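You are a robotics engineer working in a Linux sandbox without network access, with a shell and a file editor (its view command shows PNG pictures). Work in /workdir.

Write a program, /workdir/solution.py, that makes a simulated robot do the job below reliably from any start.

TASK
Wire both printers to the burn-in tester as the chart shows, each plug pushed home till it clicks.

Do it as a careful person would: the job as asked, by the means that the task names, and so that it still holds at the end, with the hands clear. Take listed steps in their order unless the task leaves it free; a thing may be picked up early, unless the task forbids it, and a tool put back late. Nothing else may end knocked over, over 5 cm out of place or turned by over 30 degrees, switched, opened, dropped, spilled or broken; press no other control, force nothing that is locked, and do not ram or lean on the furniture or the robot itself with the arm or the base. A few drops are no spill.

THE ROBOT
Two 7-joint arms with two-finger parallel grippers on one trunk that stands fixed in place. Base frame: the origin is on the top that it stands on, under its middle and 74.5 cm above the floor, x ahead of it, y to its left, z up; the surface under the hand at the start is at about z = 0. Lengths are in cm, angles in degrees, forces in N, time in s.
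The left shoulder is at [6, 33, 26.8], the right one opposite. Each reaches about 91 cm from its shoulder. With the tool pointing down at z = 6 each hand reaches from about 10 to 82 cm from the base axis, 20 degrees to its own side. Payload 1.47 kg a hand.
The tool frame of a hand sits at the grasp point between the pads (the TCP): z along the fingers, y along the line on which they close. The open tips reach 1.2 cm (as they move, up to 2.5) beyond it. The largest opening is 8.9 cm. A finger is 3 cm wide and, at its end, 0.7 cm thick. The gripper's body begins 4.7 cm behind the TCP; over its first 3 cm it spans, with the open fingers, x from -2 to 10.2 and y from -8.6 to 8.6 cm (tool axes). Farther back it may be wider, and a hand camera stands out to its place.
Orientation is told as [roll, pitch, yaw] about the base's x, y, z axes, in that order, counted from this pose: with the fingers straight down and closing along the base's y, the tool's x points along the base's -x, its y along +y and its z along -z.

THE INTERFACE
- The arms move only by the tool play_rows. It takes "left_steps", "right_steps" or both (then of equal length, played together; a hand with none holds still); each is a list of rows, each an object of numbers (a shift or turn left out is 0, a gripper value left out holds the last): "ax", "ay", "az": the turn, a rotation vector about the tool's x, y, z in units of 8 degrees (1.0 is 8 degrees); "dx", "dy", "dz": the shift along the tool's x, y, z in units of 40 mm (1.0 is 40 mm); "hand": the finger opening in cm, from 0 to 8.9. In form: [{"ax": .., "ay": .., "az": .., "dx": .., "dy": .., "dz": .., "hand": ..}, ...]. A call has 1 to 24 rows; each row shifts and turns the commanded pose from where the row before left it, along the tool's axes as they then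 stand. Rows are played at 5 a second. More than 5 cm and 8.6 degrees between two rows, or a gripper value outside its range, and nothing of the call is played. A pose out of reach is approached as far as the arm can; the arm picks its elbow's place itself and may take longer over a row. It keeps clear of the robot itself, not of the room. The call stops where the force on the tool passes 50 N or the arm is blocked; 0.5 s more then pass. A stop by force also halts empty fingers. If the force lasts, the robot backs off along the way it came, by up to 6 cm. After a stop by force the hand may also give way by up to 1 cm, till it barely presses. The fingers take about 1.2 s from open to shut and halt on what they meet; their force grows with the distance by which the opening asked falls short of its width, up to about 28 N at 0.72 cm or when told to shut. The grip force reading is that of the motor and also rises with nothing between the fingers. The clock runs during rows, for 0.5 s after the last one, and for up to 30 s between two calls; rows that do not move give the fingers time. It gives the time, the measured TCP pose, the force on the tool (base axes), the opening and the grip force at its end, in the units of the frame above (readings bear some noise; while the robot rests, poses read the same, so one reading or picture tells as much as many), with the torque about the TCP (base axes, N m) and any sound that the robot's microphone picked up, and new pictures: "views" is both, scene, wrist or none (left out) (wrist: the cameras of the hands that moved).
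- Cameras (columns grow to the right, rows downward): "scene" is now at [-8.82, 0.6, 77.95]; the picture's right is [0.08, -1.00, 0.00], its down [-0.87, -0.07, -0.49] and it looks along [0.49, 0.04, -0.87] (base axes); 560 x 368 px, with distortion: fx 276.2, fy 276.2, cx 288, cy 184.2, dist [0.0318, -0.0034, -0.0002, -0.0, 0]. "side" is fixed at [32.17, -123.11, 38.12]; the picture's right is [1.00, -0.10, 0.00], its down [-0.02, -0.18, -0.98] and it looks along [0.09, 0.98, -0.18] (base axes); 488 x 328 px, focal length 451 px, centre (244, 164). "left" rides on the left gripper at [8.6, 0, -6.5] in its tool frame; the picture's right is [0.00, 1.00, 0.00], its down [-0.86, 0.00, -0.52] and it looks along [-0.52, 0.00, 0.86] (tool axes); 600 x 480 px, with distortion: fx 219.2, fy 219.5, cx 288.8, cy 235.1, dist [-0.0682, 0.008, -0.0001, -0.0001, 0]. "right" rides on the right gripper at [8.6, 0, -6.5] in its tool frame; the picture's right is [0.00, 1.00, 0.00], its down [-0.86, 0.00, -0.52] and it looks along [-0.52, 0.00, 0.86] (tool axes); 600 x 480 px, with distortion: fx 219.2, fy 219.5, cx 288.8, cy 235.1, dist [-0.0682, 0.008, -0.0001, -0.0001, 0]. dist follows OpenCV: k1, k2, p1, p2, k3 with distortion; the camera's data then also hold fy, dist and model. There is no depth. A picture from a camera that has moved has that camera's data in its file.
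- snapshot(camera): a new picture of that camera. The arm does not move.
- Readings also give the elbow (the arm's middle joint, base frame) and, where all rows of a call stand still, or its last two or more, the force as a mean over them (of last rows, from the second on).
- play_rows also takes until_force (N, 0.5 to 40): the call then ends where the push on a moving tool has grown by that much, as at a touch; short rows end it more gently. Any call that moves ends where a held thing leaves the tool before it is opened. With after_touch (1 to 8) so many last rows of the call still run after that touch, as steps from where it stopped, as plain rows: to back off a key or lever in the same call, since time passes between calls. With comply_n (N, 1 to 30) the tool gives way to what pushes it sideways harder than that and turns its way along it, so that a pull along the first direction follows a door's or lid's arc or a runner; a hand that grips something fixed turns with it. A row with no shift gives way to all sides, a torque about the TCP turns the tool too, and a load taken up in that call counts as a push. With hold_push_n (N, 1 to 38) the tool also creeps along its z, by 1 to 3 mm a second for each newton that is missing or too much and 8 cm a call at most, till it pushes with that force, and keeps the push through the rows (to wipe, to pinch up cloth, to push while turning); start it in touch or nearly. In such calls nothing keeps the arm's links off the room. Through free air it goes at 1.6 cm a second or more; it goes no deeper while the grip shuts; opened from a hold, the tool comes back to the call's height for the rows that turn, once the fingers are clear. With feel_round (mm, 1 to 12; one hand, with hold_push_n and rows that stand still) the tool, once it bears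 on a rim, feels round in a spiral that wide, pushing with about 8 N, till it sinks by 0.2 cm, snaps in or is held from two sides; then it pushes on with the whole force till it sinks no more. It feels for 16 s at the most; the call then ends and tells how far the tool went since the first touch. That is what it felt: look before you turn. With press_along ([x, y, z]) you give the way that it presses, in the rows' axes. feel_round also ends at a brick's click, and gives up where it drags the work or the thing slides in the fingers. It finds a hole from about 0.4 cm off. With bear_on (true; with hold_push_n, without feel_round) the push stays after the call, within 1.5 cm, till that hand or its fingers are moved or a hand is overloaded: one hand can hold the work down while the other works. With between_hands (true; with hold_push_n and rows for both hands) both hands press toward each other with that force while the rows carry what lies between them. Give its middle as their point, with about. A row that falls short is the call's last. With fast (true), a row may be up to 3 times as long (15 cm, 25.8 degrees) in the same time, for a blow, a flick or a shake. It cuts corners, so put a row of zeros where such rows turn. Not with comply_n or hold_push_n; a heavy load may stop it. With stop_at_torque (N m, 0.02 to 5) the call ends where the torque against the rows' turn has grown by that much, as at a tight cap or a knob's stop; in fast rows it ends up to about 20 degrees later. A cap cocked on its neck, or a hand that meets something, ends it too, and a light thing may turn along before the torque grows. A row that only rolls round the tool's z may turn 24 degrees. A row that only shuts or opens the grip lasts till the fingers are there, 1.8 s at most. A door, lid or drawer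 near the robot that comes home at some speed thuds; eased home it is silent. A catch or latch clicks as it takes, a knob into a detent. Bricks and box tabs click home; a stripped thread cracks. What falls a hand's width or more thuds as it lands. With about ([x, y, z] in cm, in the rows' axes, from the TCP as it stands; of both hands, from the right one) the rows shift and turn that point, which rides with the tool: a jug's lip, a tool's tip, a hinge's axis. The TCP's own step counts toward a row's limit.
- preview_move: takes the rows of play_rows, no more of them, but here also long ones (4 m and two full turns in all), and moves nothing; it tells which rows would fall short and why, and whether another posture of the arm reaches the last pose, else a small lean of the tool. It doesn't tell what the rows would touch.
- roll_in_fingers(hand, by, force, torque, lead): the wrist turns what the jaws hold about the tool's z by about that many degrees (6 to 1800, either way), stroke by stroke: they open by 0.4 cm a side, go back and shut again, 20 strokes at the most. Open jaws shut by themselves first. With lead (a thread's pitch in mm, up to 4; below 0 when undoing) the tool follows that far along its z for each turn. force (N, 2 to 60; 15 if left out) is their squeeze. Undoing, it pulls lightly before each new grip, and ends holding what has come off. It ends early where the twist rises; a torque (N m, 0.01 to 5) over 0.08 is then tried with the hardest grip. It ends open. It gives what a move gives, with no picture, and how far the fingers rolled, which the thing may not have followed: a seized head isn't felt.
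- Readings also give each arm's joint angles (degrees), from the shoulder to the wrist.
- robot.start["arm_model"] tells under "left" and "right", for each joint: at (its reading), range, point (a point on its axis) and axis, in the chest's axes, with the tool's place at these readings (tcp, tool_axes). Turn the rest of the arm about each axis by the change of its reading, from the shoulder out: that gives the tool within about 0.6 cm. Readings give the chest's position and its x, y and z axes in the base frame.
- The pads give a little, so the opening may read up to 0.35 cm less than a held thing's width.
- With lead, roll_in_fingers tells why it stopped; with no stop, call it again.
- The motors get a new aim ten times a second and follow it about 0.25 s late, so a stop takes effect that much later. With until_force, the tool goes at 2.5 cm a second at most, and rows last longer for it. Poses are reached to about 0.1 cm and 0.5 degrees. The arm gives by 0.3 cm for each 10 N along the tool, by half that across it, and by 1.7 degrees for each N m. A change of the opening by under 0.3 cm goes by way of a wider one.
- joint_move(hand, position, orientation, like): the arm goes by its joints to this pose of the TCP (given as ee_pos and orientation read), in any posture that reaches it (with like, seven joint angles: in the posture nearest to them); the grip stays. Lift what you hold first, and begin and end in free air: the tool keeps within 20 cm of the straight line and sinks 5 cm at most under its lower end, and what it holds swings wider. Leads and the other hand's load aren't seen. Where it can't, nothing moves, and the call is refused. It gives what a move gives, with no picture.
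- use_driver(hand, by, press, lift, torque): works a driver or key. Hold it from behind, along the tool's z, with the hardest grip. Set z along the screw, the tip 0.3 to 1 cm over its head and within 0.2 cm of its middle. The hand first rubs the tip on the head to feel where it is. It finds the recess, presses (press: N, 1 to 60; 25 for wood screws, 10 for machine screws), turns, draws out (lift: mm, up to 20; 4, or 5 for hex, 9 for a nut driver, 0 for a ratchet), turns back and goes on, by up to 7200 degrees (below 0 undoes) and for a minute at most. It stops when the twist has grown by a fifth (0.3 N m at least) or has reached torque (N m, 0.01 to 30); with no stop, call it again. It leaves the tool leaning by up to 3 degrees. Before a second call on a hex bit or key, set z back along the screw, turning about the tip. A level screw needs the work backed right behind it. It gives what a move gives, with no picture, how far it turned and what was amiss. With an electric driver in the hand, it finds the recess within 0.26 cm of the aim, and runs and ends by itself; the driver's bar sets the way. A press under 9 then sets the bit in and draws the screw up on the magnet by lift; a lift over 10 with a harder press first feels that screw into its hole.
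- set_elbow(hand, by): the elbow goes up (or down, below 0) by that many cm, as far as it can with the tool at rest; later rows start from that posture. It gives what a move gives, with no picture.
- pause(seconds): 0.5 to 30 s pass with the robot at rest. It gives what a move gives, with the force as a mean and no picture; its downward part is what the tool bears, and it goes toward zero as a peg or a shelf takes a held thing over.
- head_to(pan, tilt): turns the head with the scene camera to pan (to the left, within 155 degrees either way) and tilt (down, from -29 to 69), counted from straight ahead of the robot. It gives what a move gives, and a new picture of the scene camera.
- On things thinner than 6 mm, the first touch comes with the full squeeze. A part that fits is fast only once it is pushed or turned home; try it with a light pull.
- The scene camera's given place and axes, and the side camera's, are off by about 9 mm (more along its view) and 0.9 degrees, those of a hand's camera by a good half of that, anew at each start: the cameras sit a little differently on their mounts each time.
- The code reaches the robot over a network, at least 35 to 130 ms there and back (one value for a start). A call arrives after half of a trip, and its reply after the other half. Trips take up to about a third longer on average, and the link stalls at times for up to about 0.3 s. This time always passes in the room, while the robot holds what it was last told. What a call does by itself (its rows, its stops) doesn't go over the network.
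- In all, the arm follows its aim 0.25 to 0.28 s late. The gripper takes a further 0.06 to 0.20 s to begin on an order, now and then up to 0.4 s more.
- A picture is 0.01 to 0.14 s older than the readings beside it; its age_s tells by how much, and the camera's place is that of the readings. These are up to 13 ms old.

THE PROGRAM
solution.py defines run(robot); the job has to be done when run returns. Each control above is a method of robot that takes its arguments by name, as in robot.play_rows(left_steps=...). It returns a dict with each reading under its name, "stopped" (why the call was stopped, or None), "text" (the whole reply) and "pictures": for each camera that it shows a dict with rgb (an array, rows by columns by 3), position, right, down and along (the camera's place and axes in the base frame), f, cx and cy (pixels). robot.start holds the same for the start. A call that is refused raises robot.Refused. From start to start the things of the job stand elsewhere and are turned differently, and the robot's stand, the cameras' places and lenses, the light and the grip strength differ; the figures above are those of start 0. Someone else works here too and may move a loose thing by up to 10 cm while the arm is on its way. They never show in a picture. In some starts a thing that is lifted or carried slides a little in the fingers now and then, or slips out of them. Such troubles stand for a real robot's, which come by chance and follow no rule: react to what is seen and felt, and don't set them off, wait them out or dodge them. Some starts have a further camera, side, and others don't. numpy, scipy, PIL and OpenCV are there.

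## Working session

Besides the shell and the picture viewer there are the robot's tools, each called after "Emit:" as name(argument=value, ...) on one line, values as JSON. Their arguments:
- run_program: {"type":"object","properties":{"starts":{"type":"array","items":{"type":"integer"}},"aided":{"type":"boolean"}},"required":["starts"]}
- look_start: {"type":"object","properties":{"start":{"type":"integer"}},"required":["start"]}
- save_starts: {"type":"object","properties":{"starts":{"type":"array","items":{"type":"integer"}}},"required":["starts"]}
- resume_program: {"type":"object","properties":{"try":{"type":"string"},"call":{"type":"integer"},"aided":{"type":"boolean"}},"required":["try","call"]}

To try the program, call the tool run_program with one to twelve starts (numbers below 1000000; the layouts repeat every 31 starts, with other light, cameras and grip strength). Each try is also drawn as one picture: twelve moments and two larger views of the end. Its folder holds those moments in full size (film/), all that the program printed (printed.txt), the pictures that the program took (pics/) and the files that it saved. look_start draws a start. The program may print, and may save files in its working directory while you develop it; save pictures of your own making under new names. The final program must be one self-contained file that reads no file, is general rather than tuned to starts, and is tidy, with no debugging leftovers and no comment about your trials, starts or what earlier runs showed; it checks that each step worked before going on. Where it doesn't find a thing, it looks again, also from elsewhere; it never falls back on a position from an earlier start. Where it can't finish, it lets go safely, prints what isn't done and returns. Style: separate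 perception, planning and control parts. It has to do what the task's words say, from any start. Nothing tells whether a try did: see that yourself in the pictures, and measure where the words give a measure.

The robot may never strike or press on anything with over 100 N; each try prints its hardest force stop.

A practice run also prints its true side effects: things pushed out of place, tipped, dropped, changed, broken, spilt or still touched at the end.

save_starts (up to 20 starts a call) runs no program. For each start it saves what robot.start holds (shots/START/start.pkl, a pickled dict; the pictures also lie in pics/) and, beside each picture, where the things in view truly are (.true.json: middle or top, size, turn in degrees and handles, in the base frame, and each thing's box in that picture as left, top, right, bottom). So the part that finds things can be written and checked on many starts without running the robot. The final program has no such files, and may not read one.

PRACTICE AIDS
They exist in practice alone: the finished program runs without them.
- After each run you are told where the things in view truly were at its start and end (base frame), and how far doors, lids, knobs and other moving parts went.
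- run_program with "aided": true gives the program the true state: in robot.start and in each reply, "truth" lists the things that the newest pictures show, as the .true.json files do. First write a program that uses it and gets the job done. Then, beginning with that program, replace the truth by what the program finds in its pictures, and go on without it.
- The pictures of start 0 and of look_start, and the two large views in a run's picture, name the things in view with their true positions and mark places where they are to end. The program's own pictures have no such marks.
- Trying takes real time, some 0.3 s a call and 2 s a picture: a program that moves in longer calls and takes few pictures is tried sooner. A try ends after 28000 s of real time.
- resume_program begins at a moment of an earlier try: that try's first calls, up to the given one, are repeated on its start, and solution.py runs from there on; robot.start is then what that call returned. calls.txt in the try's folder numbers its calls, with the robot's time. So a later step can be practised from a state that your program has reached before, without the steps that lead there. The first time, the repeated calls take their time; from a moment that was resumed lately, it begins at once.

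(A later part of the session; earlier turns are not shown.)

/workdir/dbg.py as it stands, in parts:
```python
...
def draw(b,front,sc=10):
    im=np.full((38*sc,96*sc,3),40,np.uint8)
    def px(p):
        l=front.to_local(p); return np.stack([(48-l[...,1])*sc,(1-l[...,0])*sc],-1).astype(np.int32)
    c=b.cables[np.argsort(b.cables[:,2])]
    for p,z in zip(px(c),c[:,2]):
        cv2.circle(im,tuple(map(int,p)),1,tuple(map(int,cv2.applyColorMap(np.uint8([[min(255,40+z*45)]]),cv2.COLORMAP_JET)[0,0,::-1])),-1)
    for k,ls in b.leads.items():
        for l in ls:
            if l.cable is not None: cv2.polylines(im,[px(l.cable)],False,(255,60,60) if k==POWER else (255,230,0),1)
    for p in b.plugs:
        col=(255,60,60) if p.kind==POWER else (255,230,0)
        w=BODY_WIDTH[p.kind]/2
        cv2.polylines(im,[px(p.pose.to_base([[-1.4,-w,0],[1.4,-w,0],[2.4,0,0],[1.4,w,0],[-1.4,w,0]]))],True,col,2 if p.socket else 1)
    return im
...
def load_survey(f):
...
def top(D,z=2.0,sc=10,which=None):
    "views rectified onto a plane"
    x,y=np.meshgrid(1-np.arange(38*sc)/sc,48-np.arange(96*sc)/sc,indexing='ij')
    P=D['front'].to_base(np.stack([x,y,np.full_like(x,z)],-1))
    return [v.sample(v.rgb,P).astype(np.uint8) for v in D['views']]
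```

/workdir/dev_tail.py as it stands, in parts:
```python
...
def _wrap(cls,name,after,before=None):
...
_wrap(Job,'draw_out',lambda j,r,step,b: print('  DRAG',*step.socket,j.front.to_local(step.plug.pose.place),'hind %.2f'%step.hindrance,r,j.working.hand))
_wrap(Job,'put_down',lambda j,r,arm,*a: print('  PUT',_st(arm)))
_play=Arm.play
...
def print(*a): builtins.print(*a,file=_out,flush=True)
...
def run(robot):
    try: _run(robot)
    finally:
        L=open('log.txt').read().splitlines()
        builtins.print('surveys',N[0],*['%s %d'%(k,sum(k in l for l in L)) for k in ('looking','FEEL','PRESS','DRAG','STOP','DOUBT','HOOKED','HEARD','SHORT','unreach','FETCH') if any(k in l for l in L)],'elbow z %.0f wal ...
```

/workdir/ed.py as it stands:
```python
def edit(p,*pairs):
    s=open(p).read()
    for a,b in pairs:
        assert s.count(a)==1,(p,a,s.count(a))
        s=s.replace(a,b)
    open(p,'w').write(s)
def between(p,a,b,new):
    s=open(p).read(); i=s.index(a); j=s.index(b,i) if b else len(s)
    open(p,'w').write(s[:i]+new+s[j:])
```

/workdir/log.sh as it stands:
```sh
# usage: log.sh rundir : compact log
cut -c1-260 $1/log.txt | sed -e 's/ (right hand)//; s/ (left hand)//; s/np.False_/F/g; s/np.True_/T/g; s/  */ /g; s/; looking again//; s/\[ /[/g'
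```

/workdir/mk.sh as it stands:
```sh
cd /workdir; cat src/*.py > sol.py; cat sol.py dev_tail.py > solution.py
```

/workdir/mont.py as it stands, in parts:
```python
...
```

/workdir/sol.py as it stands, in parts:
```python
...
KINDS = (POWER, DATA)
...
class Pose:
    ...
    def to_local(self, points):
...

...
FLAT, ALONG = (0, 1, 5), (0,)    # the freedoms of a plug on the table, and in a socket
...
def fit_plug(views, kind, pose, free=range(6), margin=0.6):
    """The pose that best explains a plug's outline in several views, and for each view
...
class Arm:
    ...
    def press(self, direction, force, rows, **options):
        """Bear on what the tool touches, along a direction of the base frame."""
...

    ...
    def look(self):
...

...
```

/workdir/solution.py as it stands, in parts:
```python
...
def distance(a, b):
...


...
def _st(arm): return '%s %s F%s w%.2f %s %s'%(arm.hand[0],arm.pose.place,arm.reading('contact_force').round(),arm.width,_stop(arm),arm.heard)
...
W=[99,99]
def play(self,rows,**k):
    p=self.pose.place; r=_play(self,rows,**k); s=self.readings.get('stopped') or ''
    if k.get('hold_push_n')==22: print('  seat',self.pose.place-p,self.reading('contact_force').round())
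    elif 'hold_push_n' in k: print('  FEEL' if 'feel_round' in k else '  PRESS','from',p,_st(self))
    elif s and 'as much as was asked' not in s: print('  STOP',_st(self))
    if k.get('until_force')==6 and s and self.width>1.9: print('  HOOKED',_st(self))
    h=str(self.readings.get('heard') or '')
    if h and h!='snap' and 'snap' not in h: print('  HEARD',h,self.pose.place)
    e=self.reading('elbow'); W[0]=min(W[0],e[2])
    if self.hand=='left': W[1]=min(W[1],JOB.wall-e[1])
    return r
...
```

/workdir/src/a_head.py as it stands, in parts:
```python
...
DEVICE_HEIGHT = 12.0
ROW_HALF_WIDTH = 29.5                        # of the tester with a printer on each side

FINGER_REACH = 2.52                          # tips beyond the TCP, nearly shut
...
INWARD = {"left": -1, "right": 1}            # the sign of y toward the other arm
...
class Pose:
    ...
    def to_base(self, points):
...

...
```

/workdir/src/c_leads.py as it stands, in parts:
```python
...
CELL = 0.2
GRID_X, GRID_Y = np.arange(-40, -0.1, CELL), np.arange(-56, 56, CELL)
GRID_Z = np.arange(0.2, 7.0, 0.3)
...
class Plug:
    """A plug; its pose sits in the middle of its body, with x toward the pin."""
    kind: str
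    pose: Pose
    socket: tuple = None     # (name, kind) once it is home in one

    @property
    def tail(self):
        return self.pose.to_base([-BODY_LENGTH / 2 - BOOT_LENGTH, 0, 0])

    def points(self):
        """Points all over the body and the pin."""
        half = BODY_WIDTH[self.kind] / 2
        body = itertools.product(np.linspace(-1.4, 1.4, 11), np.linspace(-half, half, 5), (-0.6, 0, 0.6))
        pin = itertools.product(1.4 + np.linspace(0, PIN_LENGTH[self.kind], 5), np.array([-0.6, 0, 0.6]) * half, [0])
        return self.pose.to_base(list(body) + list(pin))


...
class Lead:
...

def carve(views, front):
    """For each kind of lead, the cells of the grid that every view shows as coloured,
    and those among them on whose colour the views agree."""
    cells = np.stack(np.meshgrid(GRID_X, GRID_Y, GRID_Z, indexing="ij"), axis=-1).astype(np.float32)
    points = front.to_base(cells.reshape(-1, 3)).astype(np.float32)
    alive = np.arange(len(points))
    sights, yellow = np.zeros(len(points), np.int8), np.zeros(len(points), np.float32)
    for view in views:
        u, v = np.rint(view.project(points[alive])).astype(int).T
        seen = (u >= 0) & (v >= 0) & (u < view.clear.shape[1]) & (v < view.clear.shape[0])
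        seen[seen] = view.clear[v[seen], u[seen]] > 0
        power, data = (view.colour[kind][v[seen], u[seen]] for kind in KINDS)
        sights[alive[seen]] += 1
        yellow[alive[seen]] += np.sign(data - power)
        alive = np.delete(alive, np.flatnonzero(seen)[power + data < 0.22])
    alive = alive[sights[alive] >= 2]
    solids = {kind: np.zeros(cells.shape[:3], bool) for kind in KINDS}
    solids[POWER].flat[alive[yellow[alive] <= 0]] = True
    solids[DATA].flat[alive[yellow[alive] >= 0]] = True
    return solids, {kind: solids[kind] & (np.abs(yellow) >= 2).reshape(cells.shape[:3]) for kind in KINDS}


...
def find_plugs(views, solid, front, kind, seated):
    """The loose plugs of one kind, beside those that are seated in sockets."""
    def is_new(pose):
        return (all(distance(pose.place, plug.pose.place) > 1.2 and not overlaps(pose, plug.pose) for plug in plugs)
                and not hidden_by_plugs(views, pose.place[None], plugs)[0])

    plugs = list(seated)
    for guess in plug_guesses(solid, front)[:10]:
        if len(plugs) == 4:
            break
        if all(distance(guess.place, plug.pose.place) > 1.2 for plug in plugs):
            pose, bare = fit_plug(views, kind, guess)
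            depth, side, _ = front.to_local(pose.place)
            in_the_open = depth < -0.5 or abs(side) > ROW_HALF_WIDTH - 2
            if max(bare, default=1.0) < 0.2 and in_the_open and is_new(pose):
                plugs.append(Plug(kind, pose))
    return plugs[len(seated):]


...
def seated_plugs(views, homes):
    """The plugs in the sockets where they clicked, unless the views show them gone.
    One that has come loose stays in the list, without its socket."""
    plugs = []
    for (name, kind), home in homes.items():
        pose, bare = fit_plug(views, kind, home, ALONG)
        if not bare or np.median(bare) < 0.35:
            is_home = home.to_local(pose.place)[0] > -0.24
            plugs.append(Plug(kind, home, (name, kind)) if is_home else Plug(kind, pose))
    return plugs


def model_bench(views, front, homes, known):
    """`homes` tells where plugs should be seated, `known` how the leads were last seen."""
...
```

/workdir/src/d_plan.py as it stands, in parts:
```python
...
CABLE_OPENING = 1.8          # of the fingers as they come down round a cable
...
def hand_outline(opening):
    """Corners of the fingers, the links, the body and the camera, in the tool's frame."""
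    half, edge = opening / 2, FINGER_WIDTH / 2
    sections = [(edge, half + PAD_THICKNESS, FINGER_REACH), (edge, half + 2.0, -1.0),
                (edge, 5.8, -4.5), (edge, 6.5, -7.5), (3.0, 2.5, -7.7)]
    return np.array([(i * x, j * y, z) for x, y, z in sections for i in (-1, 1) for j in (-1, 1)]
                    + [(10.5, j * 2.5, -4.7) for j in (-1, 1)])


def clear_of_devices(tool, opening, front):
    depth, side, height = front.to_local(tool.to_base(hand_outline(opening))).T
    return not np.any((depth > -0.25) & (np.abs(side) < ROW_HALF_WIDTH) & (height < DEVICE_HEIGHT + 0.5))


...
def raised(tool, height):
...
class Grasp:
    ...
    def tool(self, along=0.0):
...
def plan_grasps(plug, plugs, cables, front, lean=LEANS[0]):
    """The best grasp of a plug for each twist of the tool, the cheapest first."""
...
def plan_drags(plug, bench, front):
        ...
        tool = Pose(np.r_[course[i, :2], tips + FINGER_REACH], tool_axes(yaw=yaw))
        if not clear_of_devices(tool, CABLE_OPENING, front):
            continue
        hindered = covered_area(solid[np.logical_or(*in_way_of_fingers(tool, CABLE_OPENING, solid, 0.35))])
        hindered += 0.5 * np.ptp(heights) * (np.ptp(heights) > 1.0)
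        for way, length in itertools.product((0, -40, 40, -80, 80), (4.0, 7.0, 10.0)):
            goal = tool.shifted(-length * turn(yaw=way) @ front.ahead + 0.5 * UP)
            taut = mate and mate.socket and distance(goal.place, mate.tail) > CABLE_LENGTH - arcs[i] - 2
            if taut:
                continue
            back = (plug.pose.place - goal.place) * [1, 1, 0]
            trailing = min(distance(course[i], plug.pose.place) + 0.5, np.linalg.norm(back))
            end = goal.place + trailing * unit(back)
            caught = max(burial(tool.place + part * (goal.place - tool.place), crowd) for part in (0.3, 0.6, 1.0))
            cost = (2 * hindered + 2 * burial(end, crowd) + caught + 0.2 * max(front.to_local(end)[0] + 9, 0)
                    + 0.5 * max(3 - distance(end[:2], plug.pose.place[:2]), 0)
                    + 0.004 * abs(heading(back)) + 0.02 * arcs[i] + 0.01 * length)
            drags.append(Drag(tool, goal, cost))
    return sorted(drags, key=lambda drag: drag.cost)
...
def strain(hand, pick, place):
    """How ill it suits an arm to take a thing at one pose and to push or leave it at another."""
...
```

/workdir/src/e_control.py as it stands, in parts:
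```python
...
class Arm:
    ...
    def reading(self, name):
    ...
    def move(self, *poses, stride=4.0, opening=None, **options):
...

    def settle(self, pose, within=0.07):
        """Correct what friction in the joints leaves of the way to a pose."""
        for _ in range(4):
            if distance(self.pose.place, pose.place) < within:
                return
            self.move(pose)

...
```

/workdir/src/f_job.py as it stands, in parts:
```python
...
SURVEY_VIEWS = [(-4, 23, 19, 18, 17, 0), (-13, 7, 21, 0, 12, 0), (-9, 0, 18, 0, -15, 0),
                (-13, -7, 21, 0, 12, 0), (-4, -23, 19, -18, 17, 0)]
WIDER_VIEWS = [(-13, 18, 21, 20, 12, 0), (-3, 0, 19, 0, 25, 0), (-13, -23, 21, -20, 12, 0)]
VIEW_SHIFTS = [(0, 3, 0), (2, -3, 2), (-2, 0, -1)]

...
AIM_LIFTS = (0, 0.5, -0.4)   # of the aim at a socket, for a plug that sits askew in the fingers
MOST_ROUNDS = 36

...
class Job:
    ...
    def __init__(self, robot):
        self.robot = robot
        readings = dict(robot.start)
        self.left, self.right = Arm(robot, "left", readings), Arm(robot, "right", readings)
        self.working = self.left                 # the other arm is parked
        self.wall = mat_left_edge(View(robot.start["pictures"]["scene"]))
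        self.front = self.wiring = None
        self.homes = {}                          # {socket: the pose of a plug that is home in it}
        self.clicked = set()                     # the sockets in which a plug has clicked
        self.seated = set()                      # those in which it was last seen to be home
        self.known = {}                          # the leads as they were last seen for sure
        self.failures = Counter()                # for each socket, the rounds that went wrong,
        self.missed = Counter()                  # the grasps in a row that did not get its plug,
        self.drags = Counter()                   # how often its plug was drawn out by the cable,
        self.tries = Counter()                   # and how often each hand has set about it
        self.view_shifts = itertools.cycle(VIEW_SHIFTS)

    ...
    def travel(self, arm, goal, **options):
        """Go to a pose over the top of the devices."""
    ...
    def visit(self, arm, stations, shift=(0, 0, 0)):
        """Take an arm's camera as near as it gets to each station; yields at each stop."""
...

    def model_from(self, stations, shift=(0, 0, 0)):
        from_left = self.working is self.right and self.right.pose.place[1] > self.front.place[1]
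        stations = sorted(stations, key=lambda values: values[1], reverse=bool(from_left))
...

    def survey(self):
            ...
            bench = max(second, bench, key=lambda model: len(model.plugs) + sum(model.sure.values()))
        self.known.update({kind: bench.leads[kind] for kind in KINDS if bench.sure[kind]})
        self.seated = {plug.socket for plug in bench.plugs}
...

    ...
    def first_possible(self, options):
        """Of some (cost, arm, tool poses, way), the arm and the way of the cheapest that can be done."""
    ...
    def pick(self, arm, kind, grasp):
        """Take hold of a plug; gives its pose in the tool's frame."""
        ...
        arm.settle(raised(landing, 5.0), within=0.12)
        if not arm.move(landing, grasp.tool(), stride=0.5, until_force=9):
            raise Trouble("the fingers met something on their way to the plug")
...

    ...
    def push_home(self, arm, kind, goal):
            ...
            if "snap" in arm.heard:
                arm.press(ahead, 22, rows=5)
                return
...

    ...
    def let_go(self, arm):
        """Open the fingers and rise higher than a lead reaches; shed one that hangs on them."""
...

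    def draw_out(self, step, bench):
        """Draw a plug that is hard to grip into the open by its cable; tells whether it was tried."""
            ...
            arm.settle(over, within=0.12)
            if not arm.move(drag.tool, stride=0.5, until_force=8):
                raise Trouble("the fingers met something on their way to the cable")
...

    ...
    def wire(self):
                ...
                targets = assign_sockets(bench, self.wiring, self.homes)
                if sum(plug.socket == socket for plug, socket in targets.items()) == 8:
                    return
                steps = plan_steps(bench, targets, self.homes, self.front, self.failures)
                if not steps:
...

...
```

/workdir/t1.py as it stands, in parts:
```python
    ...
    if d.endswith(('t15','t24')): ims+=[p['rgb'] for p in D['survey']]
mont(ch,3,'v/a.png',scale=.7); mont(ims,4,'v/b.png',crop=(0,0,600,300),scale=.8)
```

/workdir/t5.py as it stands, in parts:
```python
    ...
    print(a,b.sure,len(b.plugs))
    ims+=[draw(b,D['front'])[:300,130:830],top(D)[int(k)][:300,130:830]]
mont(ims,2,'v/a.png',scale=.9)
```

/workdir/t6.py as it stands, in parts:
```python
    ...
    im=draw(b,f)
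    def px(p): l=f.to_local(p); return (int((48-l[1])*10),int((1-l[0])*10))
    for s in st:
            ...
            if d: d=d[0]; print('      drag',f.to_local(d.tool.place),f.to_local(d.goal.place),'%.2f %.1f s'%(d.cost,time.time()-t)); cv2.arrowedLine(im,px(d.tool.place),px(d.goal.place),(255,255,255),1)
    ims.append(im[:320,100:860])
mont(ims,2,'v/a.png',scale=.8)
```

View /workdir/v/a.png

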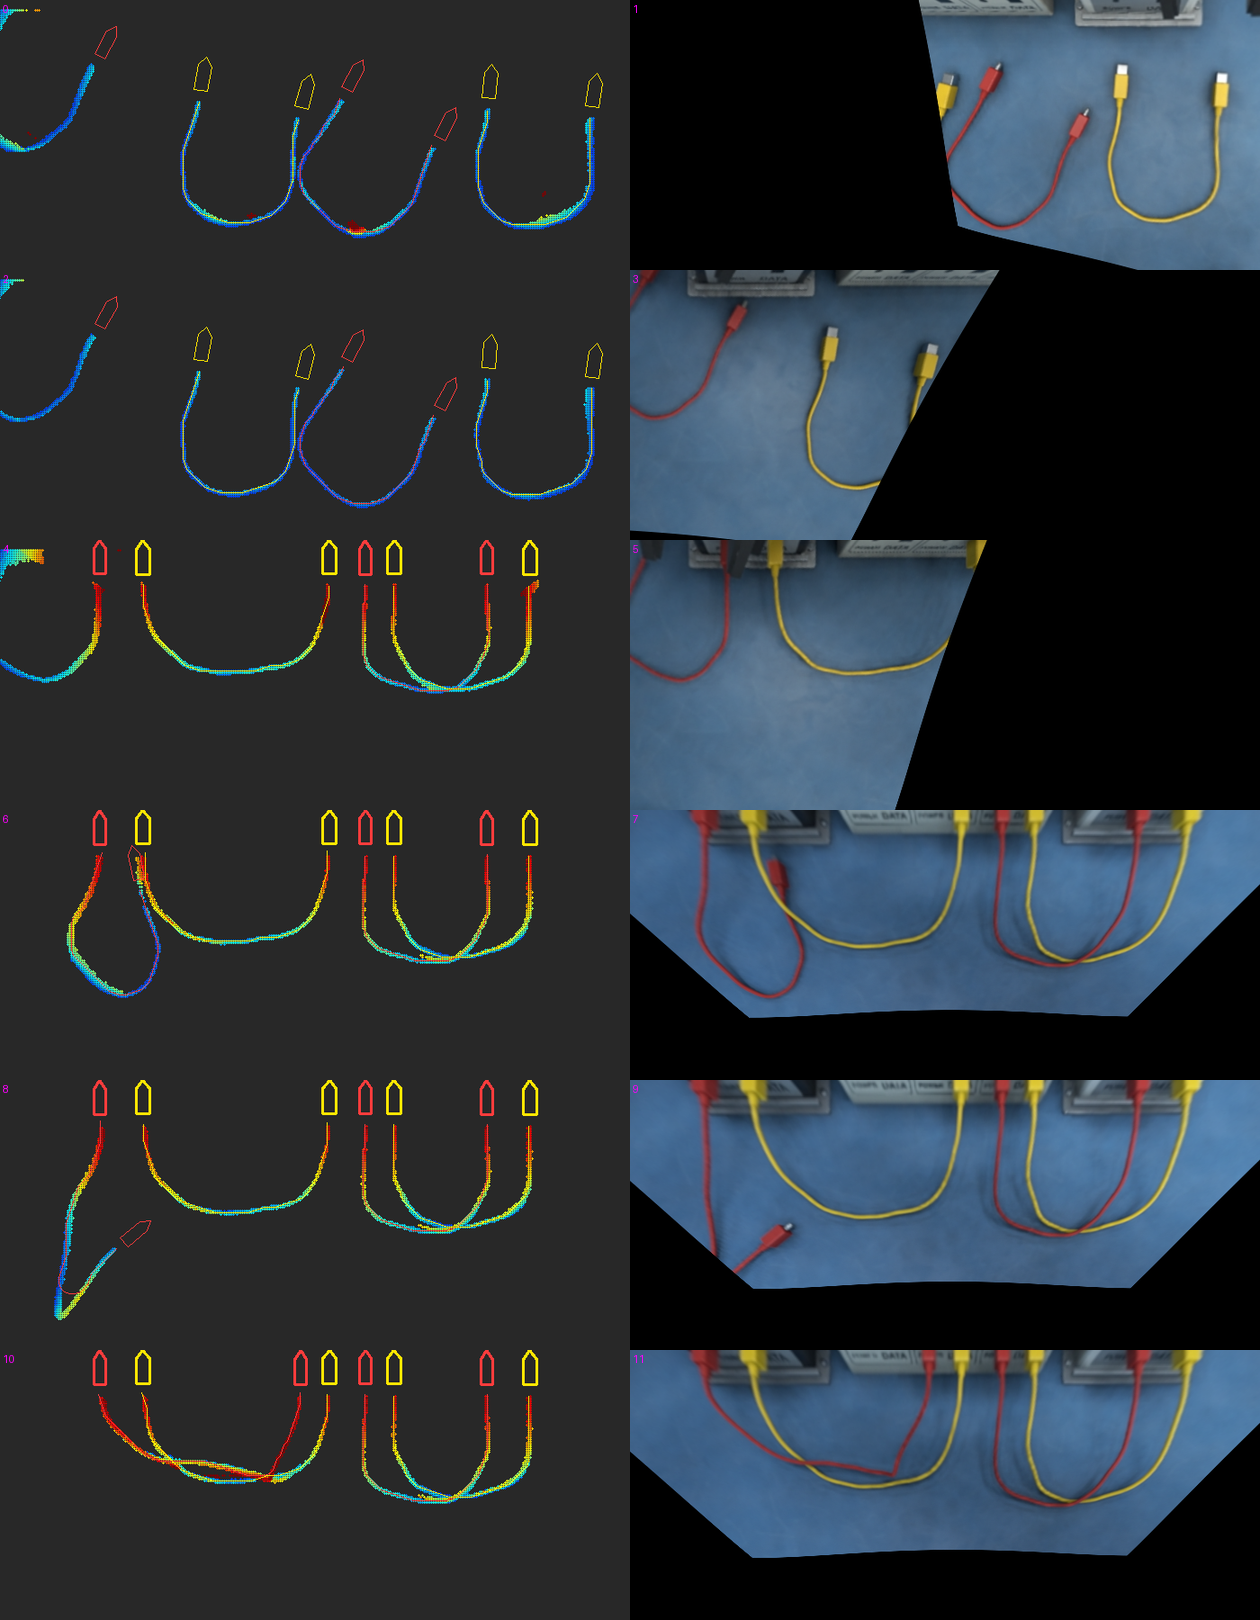

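```bash
cd /workdir && cat > t12.py <<'EOF'
from dbg import *
import sys
for r in sys.argv[1:]:
    f=sorted(glob.glob(f'runs/{r}/survey*.pkl'))[-1]; D=load_survey(f); o=[]
    for n in ('black','B','C','white'):
        for k in KINDS:
            h=D['homes'][n,k]; p,bare=fit_plug(D['views'],k,h,ALONG); o.append('%s%s %5.2f'%(n[0],k[0],h.to_local(p.place)[0]))
    print(r[-3:],' '.join(o),' front %.2f'%D['front'].place[0])
EOF
python t12.py 015_start50 015_start98 015_start32 017_start181 017_start182 017_start177 017_start159 018_start160 018_start158 018_start170 018_start175 018_start176 018_start178 018_start180; sed -n 1,110p src/b_station.py
```

```text
t50 bp -0.05 bd -0.00 Bp -0.02 Bd  0.05 Cp -0.12 Cd  0.07 wp  0.02 wd  0.11  front 38.79
t98 bp  0.05 bd -0.04 Bp -0.05 Bd -0.06 Cp -0.09 Cd -0.02 wp -0.12 wd -0.18  front 43.70
t32 bp  0.08 bd  0.02 Bp  0.00 Bd  0.06 Cp -0.00 Cd  0.07 wp  0.03 wd  0.09  front 38.83
181 bp -0.02 bd -0.04 Bp -0.03 Bd  0.06 Cp -0.04 Cd -0.09 wp  0.00 wd  0.07  front 43.75
182 bp -0.07 bd  0.00 Bp -0.00 Bd  0.03 Cp -0.01 Cd  0.04 wp  0.01 wd  0.06  front 43.75
177 bp -0.01 bd  0.01 Bp -0.08 Bd -0.07 Cp -0.08 Cd -0.06 wp -0.18 wd  0.01  front 43.73
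159 bp -0.09 bd  0.00 Bp -0.02 Bd -0.03 Cp -0.02 Cd  0.04 wp -0.01 wd  0.05  front 43.73
160 bp -0.10 bd -0.02 Bp  0.03 Bd  0.05 Cp -0.01 Cd  0.05 wp -0.02 wd  0.07  front 43.80
158 bp -0.00 bd -0.02 Bp -0.02 Bd  0.02 Cp -0.08 Cd  0.03 wp  0.04 wd  0.05  front 38.80
170 bp -0.01 bd -0.02 Bp -0.03 Bd -0.00 Cp -0.05 Cd  0.01 wp -0.03 wd  0.03  front 43.75
175 bp -0.00 bd  0.02 Bp -0.01 Bd  0.03 Cp -0.01 Cd  0.01 wp -0.05 wd  0.03  front 38.77
176 bp  0.05 bd  0.04 Bp  0.03 Bd -0.01 Cp  0.06 Cd  0.09 wp  0.05 wd  0.09  front 43.81
178 bp  0.06 bd  0.02 Bp -0.05 Bd  0.02 Cp -0.02 Cd  0.04 wp  0.01 wd  0.08  front 43.79
180 bp  0.03 bd  0.01 Bp -0.04 Bd  0.02 Cp -0.04 Cd  0.03 wp  0.01 wd  0.07  front 38.72
# ----------------------------------------------------------------------------
# Perception: cameras
# ----------------------------------------------------------------------------

class View:
    """A picture with its camera; `mount` corrects the camera's given pose."""

    def __init__(self, picture, mount=np.zeros(6)):
        self.picture = picture
        self.rgb = np.asarray(picture["rgb"], np.float32)
        u, _, vt = np.linalg.svd(np.array([picture["right"], picture["down"], picture["along"]]).T)
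        self.given = Pose(np.array(picture["position"], float), u @ vt)
        self.pose = self.given.nudged(mount)
        self.focal = np.array([picture["f"], picture.get("fy", picture["f"])])
        self.centre = np.array([picture["cx"], picture["cy"]])
        self.lens = np.asarray(picture.get("dist", np.zeros(5)), float)
        red, green, blue = np.moveaxis(self.rgb, 2, 0)
        self.light = self.rgb.min(axis=2)
        redness = (red - green) / (red + green + 20)
        yellowness = (green - blue) / (green + blue + 20)
        cover = np.clip((np.maximum(redness, yellowness) - 0.05) / 0.26, 0, 1)
        is_yellow = yellowness > redness
        self.colour = {POWER: cover * ~is_yellow, DATA: cover * is_yellow}
        self.clear = np.ones(self.light.shape, np.uint8)

    def mask_gripper(self, tool, opening):
        """Mark the pixels that the gripper's links and fingers may hide."""
        self.clear[LINK_ROWS:] = 0
        for side in (-1, 1):
            corners = itertools.product((-1.7, 1.7), side * (opening / 2 + np.array([-0.2, 1.7])), (-3.0, 2.7))
            outline = cv2.convexHull(self.project(tool.to_base(list(corners))).astype(np.int32))
            cv2.fillConvexPoly(self.clear, outline, 0)

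    def project(self, points, pose=None):
        """Pixels of base-frame points; those out of sight land far outside."""
        local = (pose or self.pose).to_local(points)
        depth = np.maximum(local[..., 2], 1e-3)
        x, y = local[..., 0] / depth, local[..., 1] / depth
        r2 = x * x + y * y
        k1, k2, p1, p2, k3 = self.lens
        bent = np.minimum(r2, 4.0)
        gain = 1 + bent * (k1 + bent * (k2 + bent * k3))
        u = x * gain + 2 * p1 * x * y + p2 * (r2 + 2 * x * x)
        v = y * gain + p1 * (r2 + 2 * y * y) + 2 * p2 * x * y
        pixels = np.stack([u, v], axis=-1) * self.focal + self.centre
        return np.where(r2[..., None] < 6.0, pixels, -1e4)

    def sample(self, image, points, outside=0.0):
        """Values of an image of this view at a 2-D array of base-frame points."""
        pixels = self.project(points).astype(np.float32)
        return cv2.remap(image, pixels[..., 0], pixels[..., 1], cv2.INTER_LINEAR,
                         borderMode=cv2.BORDER_CONSTANT, borderValue=outside)


def upright_grid(pose, half_width, low, high, step):
    """Points of a pose's y-z plane, laid out as a picture seen from the front."""
    y, z = np.meshgrid(np.arange(half_width, -half_width, -step), np.arange(high, low, -step))
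    return pose.to_base(np.stack([np.zeros_like(y), y, z], axis=-1))


# ----------------------------------------------------------------------------
# Perception: sockets, labels and chart
# ----------------------------------------------------------------------------

def socket_score(view, points, kind, left):
    """How much each point looks like the dark middle of a socket on a light panel."""
    if kind == POWER:
        inner = [(0, 0)]
        angles = np.arange(8) * np.pi / 4
        outer = list(zip(0.6 * np.cos(angles), 0.7 * np.sin(angles)))
    else:
        inner = [(-0.42, 0), (0, 0), (0.42, 0)]
        outer = [(y, z) for y in (-1.0, -0.35, 0.35, 1.0) for z in (-0.8, 0.8)] + [(-1, 0), (1, 0)]

    def light(offsets):
        return [view.sample(view.light, points + y * left + z * UP) for y, z in offsets]

    ring = light(outer)
    return (np.min(ring, axis=0) - np.max(light(inner), axis=0)) / (np.mean(ring, axis=0) + 10)


def find_socket_pairs(view):
    """Rough places [power, data] of the socket pairs in a row, from left to right."""
    near = view.pose.place
    x, y = np.meshgrid(np.arange(8, 45, 0.15), np.arange(-45, 45, 0.12))
    points = np.stack([near[0] + x, near[1] + y, np.full_like(x, SOCKET_HEIGHT)], axis=-1)
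    peaks = {}
    for kind in KINDS:
        score = socket_score(view, points, kind, np.array([0.0, 1.0, 0.0]))
        is_peak = (score == ndimage.maximum_filter(score, 15)) & (score > 0.16)
        peaks[kind] = list(zip(points[is_peak], score[is_peak]))
    pairs = []
    for data, data_score in peaks[DATA]:
        mates = [(score, power) for power, score in peaks[POWER]
                 if power[1] > data[1] and abs(heading(power - data) - 90) < 35
                 and min(abs(distance(power, data) / gap - 1) for gap in (CHANNEL_GAP, PRINTER_GAP)) < 0.13]
        if mates:
            score, power = max(mates, key=lambda mate: mate[0])
            pairs.append((data_score + score, np.array([power, data])))
    best, best_score = [], 0.0
    for (_, a), (_, b) in itertools.combinations(pairs, 2):
        across = np.cross(unit(a.mean(axis=0) - b.mean(axis=0)), UP)
        row = [(score, pair) for score, pair in pairs if np.abs((pair - a[1]) @ across).max() < 0.8]
        if sum(score for score, _ in row) > best_score:
            best, best_score = [pair for _, pair in row], sum(score for score, _ in row)
    return sorted(best, key=lambda pair: -pair[0, 1])


def is_channel(pair):
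    return distance(*pair) < (CHANNEL_GAP + PRINTER_GAP) / 2
```

```bash
cd /workdir && grep -B3 -A1 "met something" runs/018_start175/log.txt runs/015_start98/log.txt | cut -c1-230 | sed 's/  */ /g'; grep -h HOOKED runs/018*/log.txt | cut -c1-150
python - <<'EOF'
from ed import *
edit('src/a_head.py',
('''ROW_HALF_WIDTH = 29.5                        # of the tester with a printer on each side
''','''ROW_HALF_WIDTH = 28.0                        # of the tester with a printer on each side
PLATE_RIM = 1.5                              # of the plates that the printers are screwed to
'''))
edit('src/d_plan.py',
('(np.abs(side) < ROW_HALF_WIDTH) &','(np.abs(side) < ROW_HALF_WIDTH + PLATE_RIM) &'),
('''            if taut:
                continue
''','''            if taut or not clear_of_devices(goal, CABLE_OPENING, front):
                continue
'''))
edit('src/c_leads.py',
('np.arange(-40, -0.1, CELL)','np.arange(-40, 13, CELL)'),
('''    socket: tuple = None     # (name, kind) once it is home in one
''','''    socket: tuple = None     # (name, kind) once it is home in one
    gap: float = 0.0         # by how much it stands out of that socket
'''),
('''def carve(views, front):''','''def among_devices(places):
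    """Which places, in the frame of the tester's front, lie in the row of devices."""
    return (places[..., 0] > -0.1) & (np.abs(places[..., 1]) < ROW_HALF_WIDTH)


def behind_printer(view, places, front):
    """Which places, in the frame of the tester's front, a printer's flank hides from a view."""
    eye = front.to_local(view.pose.place)
    rays = places - eye
    part = (np.sign(places[:, 1]) * ROW_HALF_WIDTH - eye[1]) / (rays[:, 1] + 1e-6)
    depth, _, height = (eye + part[:, None] * rays).T
    return (part > 0) & (part < 1) & (depth > -0.3) & (height < DEVICE_HEIGHT + 0.3)


def carve(views, front):'''),
('''    points = front.to_base(cells.reshape(-1, 3)).astype(np.float32)
    alive = np.arange(len(points))
''','''    places = cells.reshape(-1, 3)
    points = front.to_base(places).astype(np.float32)
    alive = np.flatnonzero(~among_devices(places))
'''),
('''        seen[seen] = view.clear[v[seen], u[seen]] > 0
''','''        seen[seen] = (view.clear[v[seen], u[seen]] > 0) & ~behind_printer(view, places[alive[seen]], front)
'''),
('''            pose, bare = fit_plug(views, kind, guess)
            depth, side, _ = front.to_local(pose.place)
            in_the_open = depth < -0.5 or abs(side) > ROW_HALF_WIDTH - 2
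            if max(bare, default=1.0) < 0.2 and in_the_open and is_new(pose):
''','''            places = front.to_local(Plug(kind, guess).points())
            pose, bare = fit_plug([view for view in views if not behind_printer(view, places, front).any()], kind, guess)
            if max(bare, default=1.0) < 0.2 and is_new(pose) and not among_devices(front.to_local(pose.place)):
'''),
('''            is_home = home.to_local(pose.place)[0] > -0.24
            plugs.append(Plug(kind, home, (name, kind)) if is_home else Plug(kind, pose))
''','''            gap = -home.to_local(pose.place)[0]
            plugs.append(Plug(kind, home, (name, kind), gap) if gap < 0.24 else Plug(kind, pose))
'''))
edit('src/f_job.py',
('''VIEW_SHIFTS =''','''FLANK_VIEWS = [(3, -40, 20, 0, 15, 0), (-8, -38, 19, 0, 0, 0)]
VIEW_SHIFTS ='''),
('''MOST_ROUNDS = 36''','''SEATING_FORCE = 22.0
MOST_GAP = 0.08              # a plug that is seen to stand out farther is pressed once more
MOST_ROUNDS = 36'''),
('arm.press(ahead, 22, rows=5)','arm.press(ahead, SEATING_FORCE, rows=5)'),
('''        self.known = {}   ''','''        self.pressed = set()                     # those whose plug has been pressed once more
        self.known = {}   '''))
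between('src/f_job.py','    def model_from(','        self.known.update(','''    def views_from(self, arm, stations, shift=(0, 0, 0)):
        from_inside = INWARD[arm.hand] * self.front.to_local(arm.pose.place)[1] > 0
        stations = sorted(stations, key=lambda values: values[1], reverse=bool(from_inside))
        return [arm.look() for _ in self.visit(arm, stations, shift)] if arm.mount is not None else []

    def survey(self):
        """Model the bench; where something is not found, look again from more places."""
        homes = {socket: self.homes[socket] for socket in self.clicked}
        bench = model_bench(self.views_from(self.right, SURVEY_VIEWS), self.front, homes, self.known)
        if not bench.complete:
            shift = next(self.view_shifts)
            views = (self.views_from(self.right, SURVEY_VIEWS + WIDER_VIEWS + FLANK_VIEWS, shift)
                     + self.views_from(self.left, FLANK_VIEWS, shift))
            bench = max(model_bench(views, self.front, homes, self.known), bench,
                        key=lambda model: len(model.plugs) + sum(model.sure.values()))
''')
edit('src/f_job.py',
('''    def draw_out(self, step, bench):''','''    def press_again(self, plug, bench):
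        """Take hold of a plug that its cable has drawn back a little, and press it in."""
        self.pressed.add(plug.socket)
        grasps = [grasp for grasp in plan_grasps(plug, bench.plugs, bench.cables, self.front)
                  if grasp.twist == 0 and grasp.cost < 1.0]
        arm, grasp = self.first_possible([(strain(arm.hand, grasp.tool(), grasp.tool()), arm,
                                           [raised(grasp.tool(grasp.slide), 5), grasp.tool()], grasp)
                                          for grasp in grasps for arm in (self.left, self.right)])
        if arm:
            self.travel(arm, raised(grasp.tool(grasp.slide), 5))
            try:
                self.pick(arm, plug.kind, grasp)
                arm.press(self.front.ahead, SEATING_FORCE, rows=5)
            finally:
                self.let_go(arm)

    def draw_out(self, step, bench):'''),
('''                if sum(plug.socket == socket for plug, socket in targets.items()) == 8:
                    return
''','''                if sum(plug.socket == target for plug, target in targets.items()) == 8:
                    shy = [plug for plug in targets if plug.gap > MOST_GAP and plug.socket not in self.pressed]
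                    if not shy:
                        return
                    socket = shy[0].socket
                    self.press_again(shy[0], bench)
                    continue
'''))
edit('dev_tail.py',("_wrap(Job,'put_down'","_wrap(Job,'press_again',lambda j,r,p,b: print('  REPRESS',*p.socket,'%.2f'%p.gap,r))\n_wrap(Job,'put_down'"),("'FEEL','PRESS',","'FEEL',' PRESS','REPRESS',"))
edit('dbg.py',("im=np.full((38*sc","im=np.full((44*sc"),("(1-l[...,0])*sc],-1)","(7-l[...,0])*sc],-1)"),("np.meshgrid(1-np.arange(38*sc)/sc","np.meshgrid(7-np.arange(44*sc)/sc"))
edit('t5.py',("[draw(b,D['front'])[:300,130:830],top(D)[int(k)][:300,130:830]]","[draw(b,D['front'])[:340,60:900],top(D)[int(k)][:340,60:900]]"),("scale=.9","scale=.7"))
edit('t6.py',("int((1-l[0])*10)","int((7-l[0])*10)"),("im[:320,100:860]","im[:360,40:920]"))
EOF
sh mk.sh; python t6.py 018_start157:1 018_start157:2 018_start157:3 018_start157:23 | cut -c1-200
```

```text
runs/018_start175/log.txt-t330 survey 4 5 views 8 plugs 3 seated of 3 
runs/018_start175/log.txt- step black data [-12.56 1.81 0.67] yaw 16 cost 1.23 grasp 0.06 right strain 0.1 lean 10 
runs/018_start175/log.txt- close d [ 0.07 0.02 -0.02] z 0.65 pitch 0 open 2.2 twist 0 slide 0.0 leave -2.5 cost 0.17
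runs/018_start175/log.txt: pick r [25.39 -0.37 2.74] F[0. 0. 0.] w2.18 row 12 (right hand): force the fingers met something on their way to the plug
runs/018_start175/log.txt:black data: the fingers met something on their way to the plug; looking again
runs/018_start175/log.txt-t370 survey 5 5 views 8 plugs 3 seated of 3 
--
runs/015_start98/log.txt-t520 survey 8 5 views 8 plugs 6 seated of 6 
runs/015_start98/log.txt- step black data [-11.62 5.1 0.69] yaw 6 cost 2.17 grasp 0.86 left strain 0.4 lean 10 
runs/015_start98/log.txt- close d [-0.03 0.01 -0.04] z 0.65 pitch 0 open 2.7 twist 0 slide -2.0 leave -4.2 cost 0.74
runs/015_start98/log.txt: pick l [29.51 7.82 2.75] F[ 1. -0. 0.] w2.71 row 13 (left hand): force the fingers met something on their way to the plug
runs/015_start98/log.txt:black data: the fingers met something on their way to the plug; looking again
runs/015_start98/log.txt-t568 survey 9 5 views 8 plugs 6 seated of 6 
  HOOKED r [ 41.97 -10.72  11.09] F[-5. -0.  3.] w2.11 row 2 (right hand): force snap
  HOOKED l [ 42.04 -15.92  12.27] F[-1. -1. -0.] w2.27 row 1 (left hand): force snap
  HOOKED r [37.01 -3.47 11.67] F[-4. -0.  1.] w2.31 row 1 (right hand): force snap
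018_start157:1 {'power': True, 'data': True} 8 0.8 s
   ('C', 'power') [-7.76 -4.22  0.62] 0.34 0.00
   ('B', 'power') [-4.03 23.25  0.64] 0.38 0.00
   ('C', 'data') [ -8.52 -19.43   0.64] 0.40 0.00
   ('white', 'data') [ -9.5  -31.02   0.6 ] 0.46 0.00
   ('black', 'data') [-7.68 12.46  0.65] 0.48 0.00
   ('B', 'data') [-9.59  1.12  0.61] 0.69 0.00
   ('white', 'power') [-13.11 -14.51   0.64] 0.92 0.00
   ('black', 'power') [ 1.76 33.34  0.68] 1.28 0.00
018_start157:2 {'power': True, 'data': True} 8 0.8 s
   ('C', 'power') [-7.75 -4.22  0.62] 0.33 0.00
   ('B', 'power') [-4.06 23.24  0.65] 0.37 0.00
   ('C', 'data') [ -8.54 -19.42   0.64] 0.40 0.00
   ('white', 'data') [ -9.52 -31.02   0.6 ] 0.45 0.00
   ('black', 'data') [-7.69 12.45  0.67] 0.48 0.00
   ('B', 'data') [-9.6   1.11  0.63] 0.69 0.00
   ('white', 'power') [-13.1  -14.52   0.62] 0.92 0.00
   ('black', 'power') [ 1.71 33.2   0.73] 1.28 0.00
018_start157:3 {'power': True, 'data': True} 8 0.8 s
   ('B', 'data') [-9.62  1.12  0.61] 0.33 0.00
   ('C', 'data') [ -8.52 -19.43   0.64] 0.33 0.00
   ('B', 'power') [-4.05 23.24  0.68] 0.36 0.00
   ('white', 'data') [ -9.5  -31.01   0.62] 0.45 0.00
   ('black', 'data') [-7.67 12.45  0.67] 0.48 0.00
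   ('white', 'power') [-13.14 -14.57   0.61] 0.92 0.00
   ('black', 'power') [ 1.8  33.31  0.62] 1.27 0.00
018_start157:23 {'power': True, 'data': True} 8 0.1 s
   ('B', 'power') [ 1.75 33.22  0.64] 0.00 0.00
```

View /workdir/v/a.png

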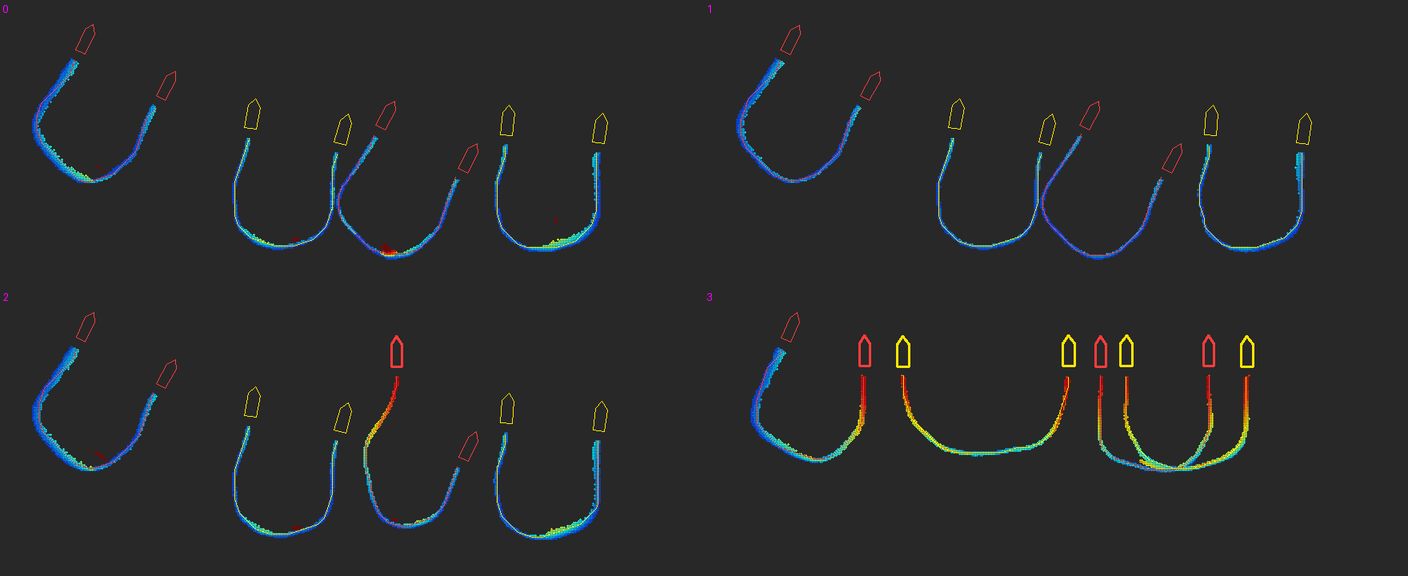

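```bash
cd /workdir && grep -B8 HOOKED runs/018_start178/log.txt | cut -c1-170 | sed 's/  */ /g'; cat res.py; grep -n "" runs/018_start178/calls.txt | sed -n '1,3p'
```

```text
 untwist left [ -1 12 57 104 -11 69 -120] [ 49 7 2 104 0 68 -128] 
t192 survey 2 5 views 8 plugs 1 seated of 1 
 step C data [-11.74 -19.68 0.6 ] yaw 2 cost 0.69 grasp 0.00 left strain 0.9 lean 10 
 close d [-0.11 0.03 0.05] z 0.65 pitch 0 open 2.7 twist 0 slide 0.0 leave 0.0 cost 0.00
 pick l [ 31.03 -26.63 2.83] F[-0. 0. -0.] w1.47 [-0.05 0. -0.03]
 PRESS from [ 41.14 -15.82 6.38] l [ 41.46 -15.87 6.36] F[-27. 13. 12.] w1.50 snap
 seat [-0.01 0. -0.01] [-24. 12. 10.]
 push l [ 41.45 -15.87 6.35] F[-24. 12. 10.] w1.50 snap off [-0.02 -0.11 -0.02] 
 HOOKED l [ 42.04 -15.92 12.27] F[-1. -1. -0.] w2.27 row 1 (left hand): force snap
"""res.py run survey [rounds]: build solution.py that resumes with the state of that survey; prints the call to resume from."""
import sys,pickle,re,os,numpy as np
os.system('sh mk.sh')
from sol import *
r,n=sys.argv[1],int(sys.argv[2]); D=pickle.load(open(f'runs/{r}/survey{n:02d}.pkl','rb'))
def mount(d):
    m=View(d['p']).given.inverse().times(Pose(*d['pose'])); return np.r_[m.place,Rotation.from_matrix(m.axes).as_rotvec()]
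L=open(f'runs/{r}/log.txt').read()
if 'left' not in D:
    D['right']=mount(D['views'][0]); ms=[mount(e['view']) for e in pickle.load(open(f'runs/{r}/held.pkl','rb'))]
    D['left']=max(ms,key=lambda m:np.abs(m-D['right']).max()); D['wall']=float(re.search(r'wall ([\d.]+)',L)[1])
del D['views']
def plain(x):
    if isinstance(x,np.ndarray): return x.tolist()
    if isinstance(x,dict): return {k:plain(v) for k,v in x.items()}
    if isinstance(x,(list,tuple)): return type(x)(plain(v) for v in x)
    return x
s=open('solution.py').read().replace('RESUME=None','RESUME=%r\nMOST_ROUNDS=%s'%(plain(D),sys.argv[3] if len(sys.argv)>3 else 36))
open('solution.py','w').write(s)
t=float(re.search(r't(\d+) survey %d '%n,L)[1])
print([l for l in open(f'runs/{r}/calls.txt').read().splitlines() if abs(float(l.split()[1])-t)<1 and 'snap' in l])
1:1 1.9 s joint_move
2:2 3.5 s joint_move
3:3 5.4 s play_rows
```

```bash
cd /workdir && python - <<'EOF'
from ed import *
edit('src/d_plan.py',
('''    return np.array([(i * x, j * y, z) for x, y, z in sections for i in (-1, 1) for j in (-1, 1)]''',
'''    return np.array([(i * x, j * y, z) for x, y, z in sections for i in (-1, 1) for j in np.linspace(-1, 1, 7)]'''))
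edit('src/e_control.py',
('''    def settle(self''','''    def feel_to(self, *poses, force):
        """Go slowly till something is touched; tells whether the tool got to the last pose."""
        self.move(*poses, stride=0.5, until_force=force)
        return distance(self.pose.place, poses[-1].place) < 0.3

    def settle(self'''))
edit('src/f_job.py',
('if not arm.move(landing, grasp.tool(), stride=0.5, until_force=9):','if not arm.feel_to(landing, grasp.tool(), force=9):'),
('if not arm.move(drag.tool, stride=0.5, until_force=8):','if not arm.feel_to(drag.tool, force=8):'))
EOF
python res.py 018_start178 2 1 && python - <<'EOF'
s=open('/workdir/solution.py').read()
s=s.replace("    e=self.reading('elbow'); W[0]","    if self.pose.place[2]<24 and self.pose.place[0]>38: print('   .',len(rows),k,_st(self),self.reading('orientation'),self.reading('joint angles').astype(int))\n    e=self.reading('elbow'); W[0]")
open('/workdir/solution.py','w').write(s)
EOF
```

```text
['133 191.8 s snapshot']
```

Emit:
resume_program(try="018_start178", call=133)

```text
start 178: the program ran to its end; ended at 266 s after 41 calls; force stops 0; side effects: none; picture: runs/019_start178/film.png
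truly, at the start (base frame, cm): red power lead middle [27.5, 20.2, 0.3]; red power plug middle [38.5, 23.7, 0.7], turned -102.0 degrees; red power plug middle [36.0, 12.3, 0.7], turned -102.0 degrees; yellow data lead middle [27.6, -8.0, 0.3]; yellow data plug middle [33.2, 2.3, 0.7], turned -58.0 degrees; yellow data plug middle [39.3, -7.5, 0.7], turned -58.0 degrees; red power lead middle [23.5, -19.6, 0.3]; red power plug middle [29.4, -9.6, 0.7], turned -60.0 degrees; red power plug middle [35.1, -19.6, 0.7], turned -60.0 degrees; yellow data lead middle [21.9, -32.4, 0.3]; yellow data plug middle [32.2, -26.6, 0.7], turned -88.0 degrees; yellow data plug middle [32.1, -38.2, 0.7], turned -91.0 degrees; white receipt printer middle [52.3, -28.5, 6.2], turned -90.0 degrees; black receipt printer middle [52.3, 14.5, 6.2], turned -90.0 degrees
truly, at the end (base frame, cm): red power lead middle [27.5, 20.2, 0.3]; red power plug middle [38.5, 23.7, 0.7], turned -102.0 degrees; red power plug middle [36.0, 12.3, 0.7], turned -102.0 degrees; yellow data lead middle [27.6, -8.0, 0.3]; yellow data plug middle [33.2, 2.3, 0.7], turned -58.0 degrees; yellow data plug middle [39.3, -7.5, 0.7], turned -58.0 degrees; red power lead middle [29.4, -16.7, 1.4]; red power plug middle [42.4, -12.6, 4.2], turned -90.0 degrees; red power plug middle [35.2, -19.6, 0.7], turned -60.0 degrees; yellow data lead middle [29.4, -23.2, 1.4]; yellow data plug middle [42.6, -15.8, 4.2], turned -90.0 degrees; yellow data plug middle [32.6, -37.6, 0.7], turned -135.0 degrees; black receipt printer middle [52.3, 14.5, 6.2], turned -90.0 degrees; white receipt printer middle [52.3, -28.5, 6.2], turned -90.0 degrees
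surveys 1  PRESS 1 elbow z 43 wall 24 ['Not finished: too many attempts failed. Sockets without a plug: black power, black data, B power, B data, white power, white data, C data.']
```

```bash
cd /workdir && sh log.sh runs/019_start178 | cut -c1-200 | tail -22
```

```text
 . 5 {} r [39.82 16.05 18.99] F[0. 1. -0.] w3.00 [17.8 16.8 0.1] [19 27 33 95 10 58 -133]
 . 9 {} r [38.99 -32.02 19.2 ] F[0. 0. -0.] w3.00 [-18.1 16.8 -20.1] [-1 -5 8 128 -7 80 -152]
t204 survey 1 5 views 8 plugs 1 seated of 1 
 . 13 {} r [41.83 -53.04 19.89] F[0. 1. -0.] w3.00 [-0.3 0.1 -68.6] [-18 -9 -10 131 -2 57 -138]
 step C data [-11.75 -19.67 0.62] yaw 2 cost 0.69 grasp 0.00 left strain 0.9 lean 10 
 close d [-0.08 0.03 0.03] z 0.65 pitch 0 open 2.7 twist 0 slide 0.0 leave 0.0 cost 0.00
 pick l [31.07 -26.62 2.81] F[-0. -1. 0.] w1.52 [-0.03 0. -0.05]
 . 9 {'until_force': 12} l [38.4 -15.62 9.19] F[0. 1. -0.] w1.52 [-0.1 -10. 0.5] [49 27 10 104 -19 44 -107]
 . 5 {'until_force': 12} l [39.67 -15.78 6.2 ] F[0. -0. 1.] w1.52 [-0.1 -10. 0.1] [49 32 9 103 -20 41 -107]
 . 3 {} l [39.77 -15.79 6.41] F[-1. 1. -1.] w1.52 [-0.1 -10. -0.5] [49 32 9 103 -20 41 -108]
 . 3 {} l [39.72 -15.77 6.36] F[-1. -0. -1.] w1.49 [0.4 -10. 0. ] [49 32 9 102 -20 42 -107]
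 . 20 {'until_force': 16} l [41.04 -15.81 6.31] F[-0. 0. 0.] w1.49 row 15: force [0.3 -9.6 -0.2] [49 33 8 100 -18 42 -110]
 PRESS from [41.04 -15.81 6.31] l [41.47 -15.83 6.36] F[-28. 11. 12.] w1.50 snap
 . 10 {'hold_push_n': 27, 'press_along': [-0.9859909909757133, 0.002326062494773524, 0.16678235862345092]} l [41.47 -15.83 6.36] F[-28. 11. 12.] w1.50 snap [0.7 -8.7 -0.3] [48 34 8 99 -18 43 -111]
 seat [-0.01 0. -0.01] [-21. 9. 10.]
 . 5 {'hold_push_n': 22.0, 'press_along': [-0.9884818028005795, 0.0030963115733442536, 0.15130809094941874]} l [41.46 -15.83 6.35] F[-21. 9. 10.] w1.50 snap [0.5 -9. -0.2] [48 34 8 99 -18 43 -111]
 push l [41.46 -15.83 6.35] F[-21. 9. 10.] w1.50 snap off [-0.04 -0.07 0. ] 
 . 1 {} l [41.46 -15.82 6.36] F[-1. -0. 1.] w2.28 snap [0.5 -8.9 -0.2] [48 34 8 99 -18 43 -111]
 . 6 {'until_force': 15} l [41.9 -15.74 7.63] F[-1. -1. 0.] w2.28 row 3: force snap [0.2 -9.3 0. ] [47 33 9 99 -18 44 -111]
 . 6 {'until_force': 6} l [41.82 -15.8 23.09] F[-0. 0. -0.] w2.28 snap [0.2 -9.4 0. ] [46 22 12 88 -14 65 -116]
Not finished: too many attempts failed. Sockets without a plug: black power, black data, B power, B data, white power, white data, C data.
 . 18 {} l [50.24 37.97 19.93] F[-0. 0. 0.] w2.98 snap [0.2 0. 46.4] [10 -2 -16 124 -1 57 -139]
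```

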